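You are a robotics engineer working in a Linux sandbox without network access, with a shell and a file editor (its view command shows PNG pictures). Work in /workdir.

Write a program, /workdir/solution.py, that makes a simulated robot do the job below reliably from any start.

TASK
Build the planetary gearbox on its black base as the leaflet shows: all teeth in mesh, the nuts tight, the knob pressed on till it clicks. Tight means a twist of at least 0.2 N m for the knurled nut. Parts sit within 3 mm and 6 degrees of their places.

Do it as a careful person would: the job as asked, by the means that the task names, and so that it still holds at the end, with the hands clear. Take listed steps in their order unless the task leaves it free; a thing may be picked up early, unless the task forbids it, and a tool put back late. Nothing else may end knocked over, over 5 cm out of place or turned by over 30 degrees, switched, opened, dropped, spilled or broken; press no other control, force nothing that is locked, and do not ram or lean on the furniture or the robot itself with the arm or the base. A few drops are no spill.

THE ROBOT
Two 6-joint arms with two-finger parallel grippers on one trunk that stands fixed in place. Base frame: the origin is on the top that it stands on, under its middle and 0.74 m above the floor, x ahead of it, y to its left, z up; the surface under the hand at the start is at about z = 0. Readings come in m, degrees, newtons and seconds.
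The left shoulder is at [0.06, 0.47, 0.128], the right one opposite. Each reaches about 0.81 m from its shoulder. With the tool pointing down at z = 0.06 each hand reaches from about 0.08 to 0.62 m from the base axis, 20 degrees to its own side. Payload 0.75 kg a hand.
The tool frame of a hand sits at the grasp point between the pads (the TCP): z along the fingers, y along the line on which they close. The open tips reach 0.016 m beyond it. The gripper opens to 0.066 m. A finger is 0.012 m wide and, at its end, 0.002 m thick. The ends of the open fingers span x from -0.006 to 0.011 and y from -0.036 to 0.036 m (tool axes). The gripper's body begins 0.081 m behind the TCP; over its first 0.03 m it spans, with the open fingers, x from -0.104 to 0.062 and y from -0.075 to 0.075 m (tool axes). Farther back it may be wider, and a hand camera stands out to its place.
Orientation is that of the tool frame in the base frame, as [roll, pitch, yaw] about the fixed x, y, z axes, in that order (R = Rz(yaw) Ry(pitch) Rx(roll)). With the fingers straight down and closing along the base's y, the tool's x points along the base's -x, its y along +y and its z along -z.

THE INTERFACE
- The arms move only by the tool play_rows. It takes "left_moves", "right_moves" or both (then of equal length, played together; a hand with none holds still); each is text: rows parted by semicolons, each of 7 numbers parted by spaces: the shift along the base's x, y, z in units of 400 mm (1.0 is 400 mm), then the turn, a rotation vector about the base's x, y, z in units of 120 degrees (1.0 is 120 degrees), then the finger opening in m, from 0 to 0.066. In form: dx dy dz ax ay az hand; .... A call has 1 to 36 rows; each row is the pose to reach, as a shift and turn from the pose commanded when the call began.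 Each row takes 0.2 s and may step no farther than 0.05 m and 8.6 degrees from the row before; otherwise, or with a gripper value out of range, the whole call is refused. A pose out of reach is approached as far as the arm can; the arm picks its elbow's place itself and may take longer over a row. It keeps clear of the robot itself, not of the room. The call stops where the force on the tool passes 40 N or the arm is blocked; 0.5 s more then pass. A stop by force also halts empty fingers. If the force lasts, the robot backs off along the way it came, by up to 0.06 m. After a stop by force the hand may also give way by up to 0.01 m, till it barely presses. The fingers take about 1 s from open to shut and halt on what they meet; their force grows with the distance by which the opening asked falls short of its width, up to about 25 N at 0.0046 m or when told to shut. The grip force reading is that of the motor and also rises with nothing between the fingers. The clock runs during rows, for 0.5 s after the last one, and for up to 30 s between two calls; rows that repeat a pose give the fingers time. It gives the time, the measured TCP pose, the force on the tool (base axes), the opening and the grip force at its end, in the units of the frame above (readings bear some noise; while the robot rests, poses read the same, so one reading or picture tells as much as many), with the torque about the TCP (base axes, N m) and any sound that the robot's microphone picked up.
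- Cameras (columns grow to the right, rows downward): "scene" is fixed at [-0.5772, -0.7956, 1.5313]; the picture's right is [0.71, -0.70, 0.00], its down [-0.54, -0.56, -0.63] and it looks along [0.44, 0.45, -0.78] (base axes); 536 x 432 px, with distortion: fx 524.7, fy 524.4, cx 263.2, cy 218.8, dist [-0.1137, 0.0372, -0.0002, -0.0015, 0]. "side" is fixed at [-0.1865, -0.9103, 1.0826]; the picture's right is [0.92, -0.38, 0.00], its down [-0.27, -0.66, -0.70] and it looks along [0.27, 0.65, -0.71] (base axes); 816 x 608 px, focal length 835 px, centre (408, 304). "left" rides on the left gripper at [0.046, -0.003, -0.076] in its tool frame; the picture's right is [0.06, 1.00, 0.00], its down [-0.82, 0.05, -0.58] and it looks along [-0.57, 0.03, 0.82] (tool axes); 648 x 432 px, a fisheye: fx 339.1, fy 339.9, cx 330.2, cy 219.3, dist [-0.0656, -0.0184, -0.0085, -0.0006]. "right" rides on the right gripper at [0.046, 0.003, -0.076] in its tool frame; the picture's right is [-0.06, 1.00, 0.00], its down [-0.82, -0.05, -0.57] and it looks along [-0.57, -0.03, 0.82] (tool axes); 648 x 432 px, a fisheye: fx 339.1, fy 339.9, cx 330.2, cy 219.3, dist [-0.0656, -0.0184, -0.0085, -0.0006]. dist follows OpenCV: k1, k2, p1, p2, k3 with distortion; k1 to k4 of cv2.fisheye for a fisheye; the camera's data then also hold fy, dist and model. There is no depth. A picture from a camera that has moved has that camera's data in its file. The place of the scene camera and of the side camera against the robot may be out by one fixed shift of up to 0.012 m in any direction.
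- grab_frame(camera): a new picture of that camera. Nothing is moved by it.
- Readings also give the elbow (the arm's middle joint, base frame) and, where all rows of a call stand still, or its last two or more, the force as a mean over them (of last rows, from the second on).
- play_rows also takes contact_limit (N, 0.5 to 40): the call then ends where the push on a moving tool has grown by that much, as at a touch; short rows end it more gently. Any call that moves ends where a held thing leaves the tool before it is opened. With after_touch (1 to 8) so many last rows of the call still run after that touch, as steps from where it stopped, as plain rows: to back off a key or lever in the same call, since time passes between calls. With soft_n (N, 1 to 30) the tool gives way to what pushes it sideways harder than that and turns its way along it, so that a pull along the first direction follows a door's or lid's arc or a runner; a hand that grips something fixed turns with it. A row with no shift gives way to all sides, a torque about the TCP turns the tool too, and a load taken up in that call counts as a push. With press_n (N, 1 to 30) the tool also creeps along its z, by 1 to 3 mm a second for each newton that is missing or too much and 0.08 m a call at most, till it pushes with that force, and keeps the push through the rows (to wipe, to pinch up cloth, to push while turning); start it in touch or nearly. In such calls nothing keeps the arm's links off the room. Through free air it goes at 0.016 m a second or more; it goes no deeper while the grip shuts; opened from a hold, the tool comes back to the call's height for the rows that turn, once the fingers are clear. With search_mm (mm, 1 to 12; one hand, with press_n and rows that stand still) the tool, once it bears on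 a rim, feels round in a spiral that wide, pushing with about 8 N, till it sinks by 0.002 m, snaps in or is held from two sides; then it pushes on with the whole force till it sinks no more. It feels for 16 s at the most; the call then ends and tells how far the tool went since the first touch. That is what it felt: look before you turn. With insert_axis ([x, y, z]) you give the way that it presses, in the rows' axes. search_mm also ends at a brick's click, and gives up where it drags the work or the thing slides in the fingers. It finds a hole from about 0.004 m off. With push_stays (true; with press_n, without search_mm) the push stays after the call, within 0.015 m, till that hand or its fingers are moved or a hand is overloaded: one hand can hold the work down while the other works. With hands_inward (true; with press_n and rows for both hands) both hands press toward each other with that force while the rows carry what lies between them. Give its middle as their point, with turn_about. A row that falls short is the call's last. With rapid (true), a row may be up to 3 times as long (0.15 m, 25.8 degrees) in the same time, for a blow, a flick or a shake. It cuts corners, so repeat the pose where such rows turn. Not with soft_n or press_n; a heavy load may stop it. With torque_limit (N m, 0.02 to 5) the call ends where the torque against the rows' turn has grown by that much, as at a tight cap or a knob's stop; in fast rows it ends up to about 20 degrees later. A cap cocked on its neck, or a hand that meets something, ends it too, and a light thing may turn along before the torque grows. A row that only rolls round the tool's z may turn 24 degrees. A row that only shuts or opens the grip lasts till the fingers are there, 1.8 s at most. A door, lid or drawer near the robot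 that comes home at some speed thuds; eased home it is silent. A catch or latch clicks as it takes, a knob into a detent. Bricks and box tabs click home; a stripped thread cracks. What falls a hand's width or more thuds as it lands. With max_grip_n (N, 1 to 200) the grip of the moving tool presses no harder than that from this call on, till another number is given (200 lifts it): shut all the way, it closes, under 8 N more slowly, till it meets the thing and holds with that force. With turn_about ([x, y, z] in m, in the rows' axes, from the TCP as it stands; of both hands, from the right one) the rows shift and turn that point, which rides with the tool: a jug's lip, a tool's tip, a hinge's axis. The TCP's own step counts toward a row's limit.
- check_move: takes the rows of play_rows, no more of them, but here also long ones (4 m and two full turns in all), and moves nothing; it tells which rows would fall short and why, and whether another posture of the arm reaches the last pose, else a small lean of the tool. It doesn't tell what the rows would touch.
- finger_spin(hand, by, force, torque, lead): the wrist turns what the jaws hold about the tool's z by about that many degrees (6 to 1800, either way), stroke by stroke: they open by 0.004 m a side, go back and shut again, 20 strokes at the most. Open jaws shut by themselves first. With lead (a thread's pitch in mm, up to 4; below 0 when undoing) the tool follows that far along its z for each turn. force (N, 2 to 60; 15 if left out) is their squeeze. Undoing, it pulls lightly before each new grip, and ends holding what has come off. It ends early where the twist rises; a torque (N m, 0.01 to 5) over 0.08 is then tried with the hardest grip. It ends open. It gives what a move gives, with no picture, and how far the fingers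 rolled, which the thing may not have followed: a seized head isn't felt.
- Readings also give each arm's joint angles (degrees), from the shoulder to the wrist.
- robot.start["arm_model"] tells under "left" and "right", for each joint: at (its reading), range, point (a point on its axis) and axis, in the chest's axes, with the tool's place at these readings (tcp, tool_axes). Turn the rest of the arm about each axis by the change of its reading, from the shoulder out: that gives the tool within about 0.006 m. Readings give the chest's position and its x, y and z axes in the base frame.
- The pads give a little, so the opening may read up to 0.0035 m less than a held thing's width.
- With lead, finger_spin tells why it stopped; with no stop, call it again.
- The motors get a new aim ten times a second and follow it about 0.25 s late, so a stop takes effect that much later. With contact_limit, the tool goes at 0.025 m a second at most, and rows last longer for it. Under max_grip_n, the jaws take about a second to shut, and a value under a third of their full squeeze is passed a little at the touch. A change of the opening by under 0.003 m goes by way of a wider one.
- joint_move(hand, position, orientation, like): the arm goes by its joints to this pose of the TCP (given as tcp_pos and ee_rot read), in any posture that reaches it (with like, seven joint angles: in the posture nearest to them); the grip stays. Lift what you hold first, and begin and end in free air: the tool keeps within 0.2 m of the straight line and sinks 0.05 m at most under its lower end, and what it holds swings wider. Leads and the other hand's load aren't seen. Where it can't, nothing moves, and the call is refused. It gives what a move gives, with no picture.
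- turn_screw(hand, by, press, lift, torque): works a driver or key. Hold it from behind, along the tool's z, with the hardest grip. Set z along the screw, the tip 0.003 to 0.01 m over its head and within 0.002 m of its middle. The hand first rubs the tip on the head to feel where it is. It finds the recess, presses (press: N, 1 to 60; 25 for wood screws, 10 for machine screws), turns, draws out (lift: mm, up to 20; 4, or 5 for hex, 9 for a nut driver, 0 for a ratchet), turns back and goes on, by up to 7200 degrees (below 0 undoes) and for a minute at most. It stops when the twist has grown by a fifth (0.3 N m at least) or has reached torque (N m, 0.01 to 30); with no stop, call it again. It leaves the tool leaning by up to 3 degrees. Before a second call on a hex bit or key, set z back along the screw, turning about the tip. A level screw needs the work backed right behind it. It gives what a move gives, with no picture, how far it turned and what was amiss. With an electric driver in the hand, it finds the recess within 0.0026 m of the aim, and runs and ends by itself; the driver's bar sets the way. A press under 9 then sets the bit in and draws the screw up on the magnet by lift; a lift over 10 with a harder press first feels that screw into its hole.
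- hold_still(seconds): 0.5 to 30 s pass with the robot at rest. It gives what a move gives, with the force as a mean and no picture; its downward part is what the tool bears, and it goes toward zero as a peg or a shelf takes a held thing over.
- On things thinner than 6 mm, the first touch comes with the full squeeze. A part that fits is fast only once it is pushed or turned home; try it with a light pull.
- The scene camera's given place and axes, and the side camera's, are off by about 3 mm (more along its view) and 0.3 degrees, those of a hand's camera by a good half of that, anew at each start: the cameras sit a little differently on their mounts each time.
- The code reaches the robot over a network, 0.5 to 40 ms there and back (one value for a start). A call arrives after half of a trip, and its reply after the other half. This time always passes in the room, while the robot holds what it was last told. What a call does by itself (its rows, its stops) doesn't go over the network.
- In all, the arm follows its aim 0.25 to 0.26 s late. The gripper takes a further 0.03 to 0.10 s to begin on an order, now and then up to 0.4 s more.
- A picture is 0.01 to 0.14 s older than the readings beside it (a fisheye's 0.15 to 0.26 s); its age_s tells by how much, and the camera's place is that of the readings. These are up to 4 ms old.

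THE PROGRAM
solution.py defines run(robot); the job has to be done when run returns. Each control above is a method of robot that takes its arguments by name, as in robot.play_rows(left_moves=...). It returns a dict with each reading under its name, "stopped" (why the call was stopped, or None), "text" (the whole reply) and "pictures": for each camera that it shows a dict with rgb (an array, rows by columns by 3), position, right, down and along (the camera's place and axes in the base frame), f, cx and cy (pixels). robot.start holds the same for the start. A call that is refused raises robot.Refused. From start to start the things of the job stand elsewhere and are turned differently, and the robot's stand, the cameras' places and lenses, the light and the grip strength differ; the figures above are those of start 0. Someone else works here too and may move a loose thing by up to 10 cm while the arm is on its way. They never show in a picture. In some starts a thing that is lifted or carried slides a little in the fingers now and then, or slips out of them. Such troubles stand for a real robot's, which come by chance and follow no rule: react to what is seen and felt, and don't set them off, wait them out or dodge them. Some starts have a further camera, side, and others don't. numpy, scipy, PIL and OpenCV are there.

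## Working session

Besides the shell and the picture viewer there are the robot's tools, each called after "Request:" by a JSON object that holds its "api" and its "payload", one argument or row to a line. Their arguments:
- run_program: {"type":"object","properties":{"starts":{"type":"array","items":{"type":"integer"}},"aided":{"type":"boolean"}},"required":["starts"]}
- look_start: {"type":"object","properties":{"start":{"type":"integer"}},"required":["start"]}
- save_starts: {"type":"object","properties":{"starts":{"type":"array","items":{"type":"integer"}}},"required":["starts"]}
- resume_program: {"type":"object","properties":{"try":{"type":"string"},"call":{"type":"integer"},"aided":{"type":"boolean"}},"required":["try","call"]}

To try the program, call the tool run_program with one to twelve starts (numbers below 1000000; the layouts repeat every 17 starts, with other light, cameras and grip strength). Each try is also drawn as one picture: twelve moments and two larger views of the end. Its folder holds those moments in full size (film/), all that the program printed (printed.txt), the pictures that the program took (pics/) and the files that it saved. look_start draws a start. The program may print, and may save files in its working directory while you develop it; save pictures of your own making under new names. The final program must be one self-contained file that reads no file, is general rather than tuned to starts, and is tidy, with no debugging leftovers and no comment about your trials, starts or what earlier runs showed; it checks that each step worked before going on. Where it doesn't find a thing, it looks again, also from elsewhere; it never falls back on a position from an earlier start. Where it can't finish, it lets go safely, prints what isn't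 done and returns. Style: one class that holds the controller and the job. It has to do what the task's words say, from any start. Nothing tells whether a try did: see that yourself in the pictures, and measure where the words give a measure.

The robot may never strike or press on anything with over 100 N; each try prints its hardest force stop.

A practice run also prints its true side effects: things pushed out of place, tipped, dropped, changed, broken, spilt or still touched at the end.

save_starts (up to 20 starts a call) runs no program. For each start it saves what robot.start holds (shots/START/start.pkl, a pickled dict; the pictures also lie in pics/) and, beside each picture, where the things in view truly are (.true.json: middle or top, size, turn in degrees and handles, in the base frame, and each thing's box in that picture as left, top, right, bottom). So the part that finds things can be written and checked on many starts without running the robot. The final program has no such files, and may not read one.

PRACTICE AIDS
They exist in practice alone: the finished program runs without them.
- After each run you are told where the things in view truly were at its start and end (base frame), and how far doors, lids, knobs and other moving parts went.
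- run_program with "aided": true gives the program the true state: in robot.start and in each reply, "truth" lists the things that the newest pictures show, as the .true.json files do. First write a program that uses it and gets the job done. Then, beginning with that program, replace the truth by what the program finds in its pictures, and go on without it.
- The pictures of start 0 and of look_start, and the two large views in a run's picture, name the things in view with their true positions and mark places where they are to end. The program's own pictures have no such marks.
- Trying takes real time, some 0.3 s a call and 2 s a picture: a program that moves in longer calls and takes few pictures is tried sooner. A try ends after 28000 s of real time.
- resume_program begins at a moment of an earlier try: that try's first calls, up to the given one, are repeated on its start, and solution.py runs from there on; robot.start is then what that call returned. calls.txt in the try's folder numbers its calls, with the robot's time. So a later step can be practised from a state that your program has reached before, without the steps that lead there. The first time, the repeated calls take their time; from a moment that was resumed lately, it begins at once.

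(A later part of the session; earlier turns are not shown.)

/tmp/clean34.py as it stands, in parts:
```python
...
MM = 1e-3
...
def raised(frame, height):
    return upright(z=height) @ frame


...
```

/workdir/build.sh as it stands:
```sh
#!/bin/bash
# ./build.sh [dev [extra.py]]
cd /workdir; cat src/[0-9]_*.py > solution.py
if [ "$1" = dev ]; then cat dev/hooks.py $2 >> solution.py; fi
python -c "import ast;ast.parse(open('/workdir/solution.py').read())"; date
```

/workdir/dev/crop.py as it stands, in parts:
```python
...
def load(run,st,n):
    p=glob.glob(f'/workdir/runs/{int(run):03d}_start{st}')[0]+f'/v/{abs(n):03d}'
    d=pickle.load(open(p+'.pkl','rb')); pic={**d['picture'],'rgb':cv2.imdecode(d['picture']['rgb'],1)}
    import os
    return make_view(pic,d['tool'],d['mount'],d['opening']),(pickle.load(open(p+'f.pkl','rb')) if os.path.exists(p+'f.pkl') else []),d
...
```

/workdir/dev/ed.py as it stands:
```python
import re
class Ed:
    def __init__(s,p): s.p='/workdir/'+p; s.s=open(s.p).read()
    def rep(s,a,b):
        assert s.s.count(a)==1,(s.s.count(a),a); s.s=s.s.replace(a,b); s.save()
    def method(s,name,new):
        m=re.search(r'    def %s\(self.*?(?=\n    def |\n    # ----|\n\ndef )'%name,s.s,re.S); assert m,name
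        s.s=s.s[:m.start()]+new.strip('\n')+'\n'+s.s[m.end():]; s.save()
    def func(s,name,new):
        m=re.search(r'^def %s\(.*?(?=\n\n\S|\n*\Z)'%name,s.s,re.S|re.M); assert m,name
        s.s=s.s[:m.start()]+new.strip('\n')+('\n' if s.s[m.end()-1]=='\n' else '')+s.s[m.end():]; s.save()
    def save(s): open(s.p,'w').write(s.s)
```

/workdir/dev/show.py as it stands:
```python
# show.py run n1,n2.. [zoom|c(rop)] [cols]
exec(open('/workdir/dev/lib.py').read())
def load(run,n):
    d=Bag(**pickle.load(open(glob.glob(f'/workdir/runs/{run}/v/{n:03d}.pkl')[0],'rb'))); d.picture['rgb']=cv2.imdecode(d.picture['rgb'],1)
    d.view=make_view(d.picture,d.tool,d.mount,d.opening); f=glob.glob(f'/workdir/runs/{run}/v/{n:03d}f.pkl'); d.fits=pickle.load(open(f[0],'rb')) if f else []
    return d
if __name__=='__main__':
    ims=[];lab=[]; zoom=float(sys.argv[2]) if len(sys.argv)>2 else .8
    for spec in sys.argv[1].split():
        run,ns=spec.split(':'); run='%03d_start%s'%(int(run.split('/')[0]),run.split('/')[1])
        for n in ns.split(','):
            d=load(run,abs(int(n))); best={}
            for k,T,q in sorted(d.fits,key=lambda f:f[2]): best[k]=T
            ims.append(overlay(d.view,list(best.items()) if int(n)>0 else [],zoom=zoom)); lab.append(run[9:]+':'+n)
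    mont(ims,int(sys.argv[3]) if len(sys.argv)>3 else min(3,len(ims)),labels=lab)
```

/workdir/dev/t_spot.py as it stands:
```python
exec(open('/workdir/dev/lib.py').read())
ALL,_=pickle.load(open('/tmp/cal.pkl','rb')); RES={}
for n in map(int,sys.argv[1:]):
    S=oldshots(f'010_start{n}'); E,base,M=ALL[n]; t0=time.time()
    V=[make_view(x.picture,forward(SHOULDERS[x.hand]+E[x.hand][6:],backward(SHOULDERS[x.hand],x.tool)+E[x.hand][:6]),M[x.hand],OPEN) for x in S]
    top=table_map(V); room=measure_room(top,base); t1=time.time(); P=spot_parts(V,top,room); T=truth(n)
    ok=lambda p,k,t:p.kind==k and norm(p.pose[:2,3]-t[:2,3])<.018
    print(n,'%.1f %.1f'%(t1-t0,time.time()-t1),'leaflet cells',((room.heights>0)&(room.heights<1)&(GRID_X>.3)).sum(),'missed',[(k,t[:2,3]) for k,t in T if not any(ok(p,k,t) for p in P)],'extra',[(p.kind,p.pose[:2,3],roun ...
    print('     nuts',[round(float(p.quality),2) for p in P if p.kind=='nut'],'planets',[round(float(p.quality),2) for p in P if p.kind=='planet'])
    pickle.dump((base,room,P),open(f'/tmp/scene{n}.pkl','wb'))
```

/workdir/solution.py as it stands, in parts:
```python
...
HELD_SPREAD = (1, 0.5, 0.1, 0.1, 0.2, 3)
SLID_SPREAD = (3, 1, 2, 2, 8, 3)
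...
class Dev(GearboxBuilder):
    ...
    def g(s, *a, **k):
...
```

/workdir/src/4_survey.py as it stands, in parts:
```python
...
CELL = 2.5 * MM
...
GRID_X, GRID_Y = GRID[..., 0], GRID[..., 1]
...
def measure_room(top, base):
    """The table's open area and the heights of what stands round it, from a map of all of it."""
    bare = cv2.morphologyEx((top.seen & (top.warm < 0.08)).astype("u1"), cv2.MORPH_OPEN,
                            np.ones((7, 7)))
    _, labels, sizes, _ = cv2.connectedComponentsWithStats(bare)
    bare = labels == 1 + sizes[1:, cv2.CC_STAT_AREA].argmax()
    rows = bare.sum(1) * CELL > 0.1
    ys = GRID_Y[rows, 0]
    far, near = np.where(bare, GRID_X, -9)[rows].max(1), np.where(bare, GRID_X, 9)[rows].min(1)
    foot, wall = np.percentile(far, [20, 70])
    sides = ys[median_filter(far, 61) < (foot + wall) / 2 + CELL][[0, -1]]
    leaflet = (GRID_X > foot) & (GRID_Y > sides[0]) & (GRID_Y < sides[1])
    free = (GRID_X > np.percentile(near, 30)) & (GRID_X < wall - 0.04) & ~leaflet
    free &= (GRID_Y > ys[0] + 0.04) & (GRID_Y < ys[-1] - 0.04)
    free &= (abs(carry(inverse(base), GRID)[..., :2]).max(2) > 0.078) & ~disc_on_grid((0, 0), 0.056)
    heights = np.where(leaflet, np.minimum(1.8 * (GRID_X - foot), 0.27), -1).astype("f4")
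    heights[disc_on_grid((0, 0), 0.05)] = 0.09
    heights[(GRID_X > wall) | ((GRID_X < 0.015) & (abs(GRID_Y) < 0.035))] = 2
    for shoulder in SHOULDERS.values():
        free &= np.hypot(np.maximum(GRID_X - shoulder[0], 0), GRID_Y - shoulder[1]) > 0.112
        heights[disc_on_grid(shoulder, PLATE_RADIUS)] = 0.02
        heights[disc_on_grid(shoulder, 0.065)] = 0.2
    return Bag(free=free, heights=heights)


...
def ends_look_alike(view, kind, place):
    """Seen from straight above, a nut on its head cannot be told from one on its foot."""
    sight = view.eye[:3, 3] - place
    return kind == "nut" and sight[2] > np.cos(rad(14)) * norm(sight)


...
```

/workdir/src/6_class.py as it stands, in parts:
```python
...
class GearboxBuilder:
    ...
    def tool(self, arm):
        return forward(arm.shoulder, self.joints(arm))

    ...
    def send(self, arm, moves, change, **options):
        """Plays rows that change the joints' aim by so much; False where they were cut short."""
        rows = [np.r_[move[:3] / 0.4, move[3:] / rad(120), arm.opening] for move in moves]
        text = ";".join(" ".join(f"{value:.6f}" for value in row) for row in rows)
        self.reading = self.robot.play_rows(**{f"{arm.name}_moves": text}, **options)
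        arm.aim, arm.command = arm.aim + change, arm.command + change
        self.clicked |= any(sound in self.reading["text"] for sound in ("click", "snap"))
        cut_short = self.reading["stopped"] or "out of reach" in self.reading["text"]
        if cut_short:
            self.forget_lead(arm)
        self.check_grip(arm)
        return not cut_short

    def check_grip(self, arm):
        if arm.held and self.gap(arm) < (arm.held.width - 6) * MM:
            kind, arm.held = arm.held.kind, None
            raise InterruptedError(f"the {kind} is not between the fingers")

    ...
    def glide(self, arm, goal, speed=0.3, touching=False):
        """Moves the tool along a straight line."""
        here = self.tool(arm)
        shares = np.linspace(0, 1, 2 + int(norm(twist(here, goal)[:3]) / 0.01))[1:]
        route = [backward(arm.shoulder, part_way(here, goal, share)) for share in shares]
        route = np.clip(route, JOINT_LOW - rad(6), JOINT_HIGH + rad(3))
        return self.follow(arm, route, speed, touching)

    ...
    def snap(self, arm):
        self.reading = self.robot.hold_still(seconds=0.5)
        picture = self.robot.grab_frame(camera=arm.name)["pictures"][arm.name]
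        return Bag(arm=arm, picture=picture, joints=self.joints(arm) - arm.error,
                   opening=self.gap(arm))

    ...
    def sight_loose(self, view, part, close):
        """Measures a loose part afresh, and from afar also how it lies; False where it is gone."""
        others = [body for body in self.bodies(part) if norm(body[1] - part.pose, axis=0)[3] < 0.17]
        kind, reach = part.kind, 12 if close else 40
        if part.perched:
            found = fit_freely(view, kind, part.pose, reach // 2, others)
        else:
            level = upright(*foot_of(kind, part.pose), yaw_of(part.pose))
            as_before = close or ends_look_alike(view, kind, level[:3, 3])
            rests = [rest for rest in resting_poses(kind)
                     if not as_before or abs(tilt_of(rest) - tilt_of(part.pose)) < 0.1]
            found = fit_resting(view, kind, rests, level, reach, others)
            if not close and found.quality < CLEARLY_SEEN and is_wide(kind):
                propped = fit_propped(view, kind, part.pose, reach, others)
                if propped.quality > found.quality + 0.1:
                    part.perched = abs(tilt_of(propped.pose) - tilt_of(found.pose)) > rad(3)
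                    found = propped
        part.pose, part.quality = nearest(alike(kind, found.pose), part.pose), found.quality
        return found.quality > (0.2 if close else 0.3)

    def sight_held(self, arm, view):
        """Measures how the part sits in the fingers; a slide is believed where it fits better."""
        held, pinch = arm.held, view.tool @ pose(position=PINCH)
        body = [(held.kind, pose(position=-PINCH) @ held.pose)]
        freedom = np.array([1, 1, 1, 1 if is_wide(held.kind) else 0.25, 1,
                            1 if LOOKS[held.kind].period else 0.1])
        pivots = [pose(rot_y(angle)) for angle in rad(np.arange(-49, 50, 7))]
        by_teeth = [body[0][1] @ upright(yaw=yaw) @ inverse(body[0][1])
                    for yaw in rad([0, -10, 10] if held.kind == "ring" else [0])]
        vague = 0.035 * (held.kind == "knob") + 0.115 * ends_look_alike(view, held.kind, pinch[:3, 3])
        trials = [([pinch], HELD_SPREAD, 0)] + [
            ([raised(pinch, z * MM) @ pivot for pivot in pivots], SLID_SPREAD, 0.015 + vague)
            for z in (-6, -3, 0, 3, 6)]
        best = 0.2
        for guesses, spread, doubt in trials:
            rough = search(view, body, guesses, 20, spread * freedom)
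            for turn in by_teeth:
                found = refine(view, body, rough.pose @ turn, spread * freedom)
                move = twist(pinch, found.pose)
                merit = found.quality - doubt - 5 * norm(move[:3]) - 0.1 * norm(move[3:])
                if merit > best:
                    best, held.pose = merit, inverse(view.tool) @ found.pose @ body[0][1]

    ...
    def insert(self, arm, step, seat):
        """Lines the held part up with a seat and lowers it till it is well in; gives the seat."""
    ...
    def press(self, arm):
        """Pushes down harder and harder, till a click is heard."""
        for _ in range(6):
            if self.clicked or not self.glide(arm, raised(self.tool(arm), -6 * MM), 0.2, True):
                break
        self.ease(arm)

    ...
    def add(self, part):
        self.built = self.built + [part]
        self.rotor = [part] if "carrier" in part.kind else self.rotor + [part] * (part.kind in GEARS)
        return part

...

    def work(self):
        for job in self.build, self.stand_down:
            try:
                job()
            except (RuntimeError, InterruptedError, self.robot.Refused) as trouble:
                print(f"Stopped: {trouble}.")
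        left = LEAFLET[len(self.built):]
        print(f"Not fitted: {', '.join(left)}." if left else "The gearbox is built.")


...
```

Request:
{"api": "resume_program", "payload": {
  "try": "034_start137",
  "call": 1177,
  "aided": true
}}

```text
start 137: the program ran to its end; ended at 1592 s after 13 calls; force stops 0; side effects: pg knob is still touched; picture: runs/036_start137/film.png
truly, at the start (base frame, m): bronze bush middle [0.063, 0.25, 0.008], turned -175.0 degrees; output carrier middle [0.223, 0.077, 0.017], turned 79.0 degrees; middle carrier middle [0.387, -0.137, 0.019], turned -120.0 degrees; planet gear middle [0.478, 0.076, 0.008], turned -81.0 degrees; planet gear middle [0.136, 0.323, 0.008], turned 116.0 degrees; planet gear middle [0.209, 0.291, 0.008], turned -11.0 degrees; planet gear middle [0.512, -0.204, 0.008], turned -83.0 degrees; planet gear middle [0.172, -0.206, 0.008], turned 178.0 degrees; planet gear middle [0.17, -0.104, 0.008], turned 179.0 degrees; ring gear middle [0.488, 0.477, 0.012], turned 72.0 degrees; ring gear middle [0.326, -0.321, 0.012], turned 42.0 degrees; sun gear middle [0.177, -0.313, 0.026], turned -80.0 degrees; gearbox cover middle [0.332, 0.263, 0.009], turned -118.0 degrees; knurled nut middle [0.488, -0.075, 0.008], turned 30.0 degrees; knurled nut middle [0.493, -0.018, 0.008], turned 133.0 degrees; knurled nut middle [0.396, -0.062, 0.008], turned -169.0 degrees
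truly, at the end (base frame, m): middle carrier middle [0.35, 0.042, 0.055], turned -74.0 degrees; planet gear middle [0.319, 0.057, 0.067], turned -79.0 degrees; planet gear middle [0.318, 0.051, 0.045], turned 50.0 degrees; planet gear middle [0.369, 0.071, 0.067], turned -48.0 degrees; planet gear middle [0.357, 0.021, 0.067], turned 42.0 degrees; planet gear middle [0.365, 0.075, 0.045], turned -38.0 degrees; ring gear middle [0.343, 0.059, 0.042], turned 30.0 degrees; ring gear middle [0.343, 0.058, 0.066], turned 30.0 degrees; gearbox cover middle [0.364, 0.05, 0.087], turned -90.0 degrees; knurled nut middle [0.413, 0.05, 0.092], turned 20.0 degrees; knurled nut middle [0.315, 0.106, 0.092], turned 130.0 degrees; knurled nut middle [0.315, -0.006, 0.092], turned 61.0 degrees; drive knob middle [0.348, 0.05, 0.113], turned 134.0 degrees; leaflet middle [0.632, 0.062, 0.133], turned -91.0 degrees
start 1575.2 [0.2765, -0.476, 0.2651] F [-0.7, -0.6, -0.2] gap 0.0661 0.0 [] [([0.348, 0.05, 0.113], [0.098, 0.127], 0)]
still 1576.2 [0.2765, -0.476, 0.2651] F [-0.6, -0.3, -0.5] gap 0.0661 0.1 [] [([0.348, 0.05, 0.113], [0.098, 0.127], 0)]
0 1577.5 [0.2769, -0.4761, 0.2604] F [5.6, 0.6, 5.1] gap 0.031 0.0 [] [([0.348, 0.05, 0.113], [0.098, 0.127], 0)]
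1 1578.8 [0.2775, -0.4761, 0.2547] F [4.1, 0.7, 6.4] gap 0.031 0.1 [] [([0.348, 0.05, 0.113], [0.098, 0.127], 0)]
2 1580.2 [0.2776, -0.4761, 0.2478] F [6.1, 0.5, 5.5] gap 0.031 0.0 [] [([0.348, 0.05, 0.113], [0.098, 0.127], 0)]
3 1581.5 [0.2778, -0.476, 0.2414] F [6.5, 0.0, 6.3] gap 0.031 0.0 [] [([0.348, 0.05, 0.113], [0.098, 0.127], 0)]
4 1582.9 [0.2779, -0.4761, 0.2344] F [6.3, 0.5, 6.0] gap 0.031 0.0 [] [([0.348, 0.05, 0.113], [0.098, 0.127], 0)]
5 1584.2 [0.2785, -0.4764, 0.2293] F [5.5, 0.0, 5.6] gap 0.031 0.1 [] [([0.348, 0.05, 0.113], [0.098, 0.127], 0)]
6 1585.5 [0.2779, -0.4764, 0.2234] F [6.4, -0.1, 5.1] gap 0.031 0.1 [] [([0.348, 0.05, 0.113], [0.098, 0.127], 0)]
7 1586.9 [0.2773, -0.4765, 0.2174] F [5.6, 0.3, 4.4] gap 0.031 0.0 [] [([0.348, 0.05, 0.113], [0.098, 0.127], 0)]
8 1588.2 [0.2773, -0.4765, 0.2113] F [7.6, -0.5, 4.7] gap 0.031 0.1 [] [([0.348, 0.05, 0.113], [0.098, 0.127], 0)]
9 1589.5 [0.2774, -0.4765, 0.2055] F [6.4, -0.6, 4.2] gap 0.031 0.0 [] [([0.348, 0.05, 0.113], [0.098, 0.127], 0)]
10 1590.9 [0.2772, -0.4763, 0.1995] F [5.6, 0.6, 4.3] gap 0.031 0.0 [] [([0.348, 0.05, 0.113], [0.098, 0.127], 0)]
11 1592.2 [0.2769, -0.4764, 0.1943] F [4.9, 2.3, 4.8] gap 0.031 0.1 [] [([0.348, 0.05, 0.113], [0.098, 0.127], 0)]
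built 0 real 55 cpu 1
```

```bash
cd /workdir && python - <<'E'
import sys; sys.path.insert(0,'dev')
from ed import Ed
e=Ed('src/6_class.py')
e.rep('''        self.reading = self.robot.play_rows(**{f"{arm.name}_moves": text}, **options)
        arm.aim, arm.command = arm.aim + change, arm.command + change
        self.clicked |= any(sound in self.reading["text"] for sound in ("click", "snap"))
''','''        self.reading = self.listen(self.robot.play_rows(**{f"{arm.name}_moves": text}, **options))
        arm.aim, arm.command = arm.aim + change, arm.command + change
''')
e.rep('''    def check_grip(self, arm):
''','''    def listen(self, reply):
        """Notes a click, which may come with any reply; hands the reply on."""
        sounds = reply["text"].partition("heard:")[2].partition("\\n")[0]
        self.clicked |= "click" in sounds or "snap" in sounds
        return reply

    def check_grip(self, arm):
''')
e.rep('''        self.reading = self.robot.hold_still(seconds=0.5)
        picture = self.robot.grab_frame(camera=arm.name)["pictures"][arm.name]
''','''        self.reading = self.listen(self.robot.hold_still(seconds=0.5))
        picture = self.listen(self.robot.grab_frame(camera=arm.name))["pictures"][arm.name]
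''')
e.rep("if self.clicked or not self.glide(arm, raised(self.tool(arm), -6 * MM), 0.2, True):","if not self.glide(arm, raised(self.tool(arm), -6 * MM), 0.2, True) or self.clicked:")
import pickle,glob
seen=set()
for f in glob.glob('runs/01[0-5]*/log.pkl')[:8]:
    for n,kw,r,c in pickle.load(open(f,'rb')):
        t=r.get('text','')
        if (n,'heard' in t) not in seen:
            seen.add((n,'heard' in t)); print(n,list(r.keys())[:40] if n=='grab_frame' else '',repr('\n'.join(l for l in t.split('\n') if not l.startswith(('left_','right_','chest')))[:300]))
E
./build.sh; grep -h "heard" runs/0[23]*/dev.txt | sed 's/[0-9.]\+//g; s/^ *//' | cut -c1-90| sort | uniq -c | sort -rn | head -20
```

```text
start  't: 0.0'
play_rows  "t: 2.0\nright joints allow a turn about the tool's z of: [160.0, -180.0]"
grab_frame ['stopped', 'text', 'taken', 'pictures', 'tag', 'reading'] 'taken'
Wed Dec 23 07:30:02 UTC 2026
     18 !! play_rows  heard: snap
      7 !! play_rows  heard: thud
      4 !! play_rows  heard: thud | stopped in row  (right hand): the held thing left the tool
      2 !! play_rows  heard: thud, thud
      1 !! play_rows  heard: thud | stopped in row  (left hand): the held thing left the tool
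      1 !! hold_still  heard: snap
```

```bash
cd /workdir && cat dev/drops2.sh; bash dev/drops2.sh 2>/dev/null | cut -c1-200 | tail -40; cat dev/t_drop.py | head -30; grep -c "not between" runs/0[23]*/printed.txt | grep -v ":0"
```

```text
#!/bin/bash
awk '/DROP/{p=1} /^ fit_part/{p=0} p' $1/dev.txt | grep -E "DROP|=plan|=look_on|sight_loose|INT|=inspect|open_place|=hunt|=look_for|passed its|=fingers" | sed -E 's/^ +//; s/ q \[[^]]*\]//; s/r\[[^]]*\]//; s/!! play_rows.*passed.*/STOP/; s/N \[.*//; s/=inspect.* (#[0-9]+ q[0-9.]+).*/=ins \1/; s/=look_on_gearbox\[[0-9]+\] \(/G/; s/\(\[[-0-9., ]*, 0.092\], [-0-9.]*, 0\),? ?//g; s/!!INT [a-z_]+ [0-9.]+ the [a-z]+/!/; s/=look_for\[[0-9]*\]/L/' | tr -d "'" | tr '\n' ';' | sed -E 's/DROP/\nDROP/g; s/=plan/\n  /g; s/=sight_loose//g'; echo

exec(open('/workdir/dev/show.py').read().split("if __name__")[0])
class R: start={}
d=GearboxBuilder(R()); vars(d).update(pickle.load(open('/workdir/runs/021_start1/v/state0473.pkl','rb')))
v=load('021_start1',81)
print([(p.kind,round(p.quality,2),p.pose[:2,3],round(deg(tilt_of(p.pose)))) for p in d.parts_in([v.view],'planet')])
d.loose=[p for p in d.loose if p.kind!='planet']+[Bag(kind='planet',pose=upright(.471,.113),quality=.6)]
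step=Bag(kind='planet',rim=.076,rest=.007,seats=lambda:alike('planet',inverse(d.base)@upright(.318,.05,.059)))
w=d.plan(step,[]); print(w and (w.cost,w.arm.name,w.direct))
runs/021_start1/printed.txt:1
runs/021_start15/printed.txt:1
runs/023_start15/printed.txt:1
runs/023_start34/printed.txt:1
runs/023_start36/printed.txt:1
runs/025_start14/printed.txt:1
runs/025_start3/printed.txt:2
runs/025_start5/printed.txt:2
runs/026_start4/printed.txt:1
runs/027_start102/printed.txt:1
runs/030_start106/printed.txt:1
runs/030_start107/printed.txt:1
runs/033_start118/printed.txt:2
runs/033_start131/printed.txt:1
runs/034_start139/printed.txt:1
```

```bash
cd /workdir && python - <<'E'
import sys; sys.path.insert(0,'dev')
from ed import Ed
e=Ed('src/4_survey.py')
e.s=e.s.replace('ends_look_alike','nut_end_on')
e.rep('"""Seen from straight above, a nut on its head cannot be told from one on its foot."""','"""Seen from straight above, a nut shows neither a slight tilt nor which end is up."""')
e.rep('''    far, near = np.where(bare, GRID_X, -9)[rows].max(1), np.where(bare, GRID_X, 9)[rows].min(1)
    foot, wall = np.percentile(far, [20, 70])
    sides = ys[median_filter(far, 61) < (foot + wall) / 2 + CELL][[0, -1]]
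''','''    far, front = np.where(bare, GRID_X, -9)[rows].max(1), np.where(bare, GRID_X, 9)[rows].min(1)
    foot, back = np.percentile(far, [20, 70])  # of the leaflet and of the table
    sides = ys[median_filter(far, 61) < (foot + back) / 2 + CELL][[0, -1]]
''')
e.rep("np.percentile(near, 30)) & (GRID_X < wall - 0.04)","np.percentile(front, 30)) & (GRID_X < back - 0.04)")
e=Ed('src/6_class.py')
e.rep('''        vague = 0.035 * (held.kind == "knob") + 0.115 * ends_look_alike(view, held.kind, pinch[:3, 3])
        trials = [([pinch], HELD_SPREAD, 0)] + [
            ([raised(pinch, z * MM) @ pivot for pivot in pivots], SLID_SPREAD, 0.015 + vague)
''','''        margin = 0.05 if held.kind == "knob" else 0.015
        if nut_end_on(view, held.kind, pinch[:3, 3]):
            margin = 0.13
        trials = [([pinch], HELD_SPREAD, 0)] + [
            ([raised(pinch, z * MM) @ pivot for pivot in pivots], SLID_SPREAD, margin)
''')
e.rep('''    def work(self):
        for job''','''    def work(self):
        """Builds as far as it can; whatever stops it, the hands end clear and the rest is told."""
        for job''')
e.rep("except (RuntimeError, InterruptedError, self.robot.Refused) as trouble:","except Exception as trouble:")
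E
./build.sh; grep -n "ends_look" solution.py; awk 'length>105' solution.py; python - <<'E'
import ast,builtins,re
src=open('/workdir/solution.py').read(); t=ast.parse(src); g={}; exec(compile(src,'s','exec'),g)
import symtable
def walk(s):
    for y in s.get_symbols():
        if y.is_global() and y.is_referenced() and y.get_name() not in g and not hasattr(builtins,y.get_name()): print('undefined',y.get_name(),s.get_name())
        if s.get_type()=='function' and y.is_local() and not y.is_referenced() and y.get_name() not in('_','self','.0') and len(re.findall(r'\b%s\b'%y.get_name(),src))<2: print('unused local',y.get_name(),s.get_name())
    for c in s.get_children(): walk(c)
walk(symtable.symtable(src,'s','exec'))
for n in list(g)+list(vars(g['GearboxBuilder'])):
    if not n.startswith('__') and len(re.findall(r'\b%s\b'%n,src))<2: print('unused',n)
print(set(re.findall(r'self\.(\w+)\(',src))-set(vars(g['GearboxBuilder'])))
E
grep -n "#" solution.py | cut -c1-130; rm -rf src_bak37; cp -r src src_bak37
```

```text
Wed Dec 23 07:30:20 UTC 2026
1344:            as_before = close or ends_look_alike(view, kind, level[:3, 3])
undefined at top
undefined ends_look_alike sight_loose
unused run
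set()
21:# ---------------------------------------------------------------- poses
108:# ---------------------------------------------------------------- the robot's build
111:PLATE_RADIUS = 0.108  # of the mounting plate under each shoulder
114:STICTION = rad([0.10, 0.95, 0.22, 0.12, 0.14, 0.12])  # how far each joint trails its aim
115:SAG = 0.05  # how far the hand may sink for each metre that it reaches out
117:TIP = np.array([3.7, 0, 15.3]) * MM  # middle of the fingertips in the tool frame
118:NUT_TIP = np.array([2.4, 0, 15.3]) * MM  # a nut is turned nearer the axis that the hand rolls about
119:PINCH = TIP - [0, 0, 4 * MM]  # where a part pivots between the fingers
120:SIGHT = rot_y(rad(-26))  # its z is the hand camera's line of sight to that point
185:# ---------------------------------------------------------------- the parts' drawings (mm)
331:# period: the turn (degrees) after which a part looks the same; hue: its range against the
332:# table's colour, None for white and steel; patch: the outer and inner radius (mm) that it fills.
356:# How each part is pinched: the fingertips' middle (radius, angles round the axis and height; the
357:# fingers close along that radius), the width between them and their room on the way in (mm).
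383:# How a part that falls over comes to lie: its tilts (degrees), and the point (x, z) and the
384:# width (mm) at which it is then pinched along the axis of that tilt.
407:# The tool's pose in the frame of a planet that stands on edge and is pinched across its faces.
436:# ---------------------------------------------------------------- fitting drawings to pictures
438:# How far a fit may stray from what is expected: mm along and degrees about the part's axes.
683:# ---------------------------------------------------------------- finding things on the table
783:    foot, back = np.percentile(far, [20, 70])  # of the leaflet and of the table
942:# ---------------------------------------------------------------- keeping clear of things
944:MARGINS = ((0, 400), (1, 60), (2, 20), (4, 6), (8, 2))  # cells of room, and the cost of less
945:DETOUR, BLOCKED = 170, 300  # costs of putting a part down on the way, and of no way at all
993:# ---------------------------------------------------------------- the robot and its job
995:# Places to look from, as heading toward the other arm, radius from the shoulder, height, lean.
1004:LUGGED = ("ring", "cover")  # their holes go over the studs
1005:PROUD = {"planet": 5.5, "sun": 5.5, "nut": 10}  # mm by which a part may seem to stand above its seat
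1007:SNUG, TIGHT = 0.15, 0.3  # twist on a nut, N m
1008:CLEARLY_SEEN = 0.42  # quality of a fit
1009:STEEPEST = rad([-50, 40])  # the leans at which the hand still clears the table
1020:        self.busy = self.arms[0]  # the arm that is at work; the other one is parked
1023:        self.loose = []  # parts still to be fitted, with poses in the robot's frame
1024:        self.built = []  # parts in the gearbox, with poses in the frame of its base
1025:        self.rotor = []  # of these, the topmost carrier and the gears on it
1028:    # ------------------------------------------------------------ moving
1231:    # ------------------------------------------------------------ seeing
1433:    # ------------------------------------------------------------ planning
1558:    # ------------------------------------------------------------ handling
1826:    # ------------------------------------------------------------ the leaflet
```

```bash
cd /workdir && sed -i 's/ends_look_alike/nut_end_on/' src/6_class.py && sed -i 's/heights\[(GRID_X > wall)/heights[(GRID_X > back)/' src/4_survey.py && ./build.sh && sed -n '/^def measure_room/,/^def colour_mask/p' solution.py; grep -c "ends_look" solution.py; diff -r src src_bak34 | grep "^<"; cd dev; ls /tmp/cal.pkl && python t_spot.py 0 5; rm -rf ../src_bak37; cp -r ../src ../src_bak37
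```

```text
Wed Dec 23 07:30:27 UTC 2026
def measure_room(top, base):
    """The table's open area and the heights of what stands round it, from a map of all of it."""
    bare = cv2.morphologyEx((top.seen & (top.warm < 0.08)).astype("u1"), cv2.MORPH_OPEN,
                            np.ones((7, 7)))
    _, labels, sizes, _ = cv2.connectedComponentsWithStats(bare)
    bare = labels == 1 + sizes[1:, cv2.CC_STAT_AREA].argmax()
    rows = bare.sum(1) * CELL > 0.1
    ys = GRID_Y[rows, 0]
    far, front = np.where(bare, GRID_X, -9)[rows].max(1), np.where(bare, GRID_X, 9)[rows].min(1)
    foot, back = np.percentile(far, [20, 70])  # of the leaflet and of the table
    sides = ys[median_filter(far, 61) < (foot + back) / 2 + CELL][[0, -1]]
    leaflet = (GRID_X > foot) & (GRID_Y > sides[0]) & (GRID_Y < sides[1])
    free = (GRID_X > np.percentile(front, 30)) & (GRID_X < back - 0.04) & ~leaflet
    free &= (GRID_Y > ys[0] + 0.04) & (GRID_Y < ys[-1] - 0.04)
    free &= (abs(carry(inverse(base), GRID)[..., :2]).max(2) > 0.078) & ~disc_on_grid((0, 0), 0.056)
    heights = np.where(leaflet, np.minimum(1.8 * (GRID_X - foot), 0.27), -1).astype("f4")
    heights[disc_on_grid((0, 0), 0.05)] = 0.09
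    heights[(GRID_X > back) | ((GRID_X < 0.015) & (abs(GRID_Y) < 0.035))] = 2
    for shoulder in SHOULDERS.values():
        free &= np.hypot(np.maximum(GRID_X - shoulder[0], 0), GRID_Y - shoulder[1]) > 0.112
        heights[disc_on_grid(shoulder, PLATE_RADIUS)] = 0.02
        heights[disc_on_grid(shoulder, 0.065)] = 0.2
    return Bag(free=free, heights=heights)


def colour_mask(top, kind):
0
<     far, front = np.where(bare, GRID_X, -9)[rows].max(1), np.where(bare, GRID_X, 9)[rows].min(1)
<     foot, back = np.percentile(far, [20, 70])  # of the leaflet and of the table
<     sides = ys[median_filter(far, 61) < (foot + back) / 2 + CELL][[0, -1]]
<     free = (GRID_X > np.percentile(front, 30)) & (GRID_X < back - 0.04) & ~leaflet
<     heights[(GRID_X > back) | ((GRID_X < 0.015) & (abs(GRID_Y) < 0.035))] = 2
< def nut_end_on(view, kind, place):
<     """Seen from straight above, a nut shows neither a slight tilt nor which end is up."""
<                        and not (kind == lost and nut_end_on(view, kind, place))]
<         self.reading = self.listen(self.robot.play_rows(**{f"{arm.name}_moves": text}, **options))
<     def listen(self, reply):
<         """Notes a click, which may come with any reply; hands the reply on."""
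<         sounds = reply["text"].partition("heard:")[2].partition("\n")[0]
<         self.clicked |= "click" in sounds or "snap" in sounds
<         return reply
< 
<         self.reading = self.listen(self.robot.hold_still(seconds=0.5))
<         picture = self.listen(self.robot.grab_frame(camera=arm.name))["pictures"][arm.name]
<             as_before = close or nut_end_on(view, kind, level[:3, 3])
<         margin = 0.05 if held.kind == "knob" else 0.015
<         if nut_end_on(view, held.kind, pinch[:3, 3]):
<             margin = 0.13
<             ([raised(pinch, z * MM) @ pivot for pivot in pivots], SLID_SPREAD, margin)
<             if not self.glide(arm, raised(self.tool(arm), -6 * MM), 0.2, True) or self.clicked:
<         """Builds as far as it can; whatever stops it, the hands end clear and the rest is told."""
<             except Exception as trouble:
/tmp/cal.pkl
0 1.0 6.9 leaflet cells 12900 missed [] extra [('knob', array([ 0.35, -0.24]), 0.6)]
     nuts [0.6, 0.57, 0.51] planets [0.75, 0.72, 0.72, 0.72, 0.72, 0.69]
5 0.9 7.4 leaflet cells 12900 missed [] extra [('knob', array([0.29, 0.09]), 0.68), ('planet', array([0.64, 0.14]), 0.38)]
     nuts [0.55, 0.52, 0.47] planets [0.67, 0.61, 0.61, 0.57, 0.56, 0.53, 0.38]
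```

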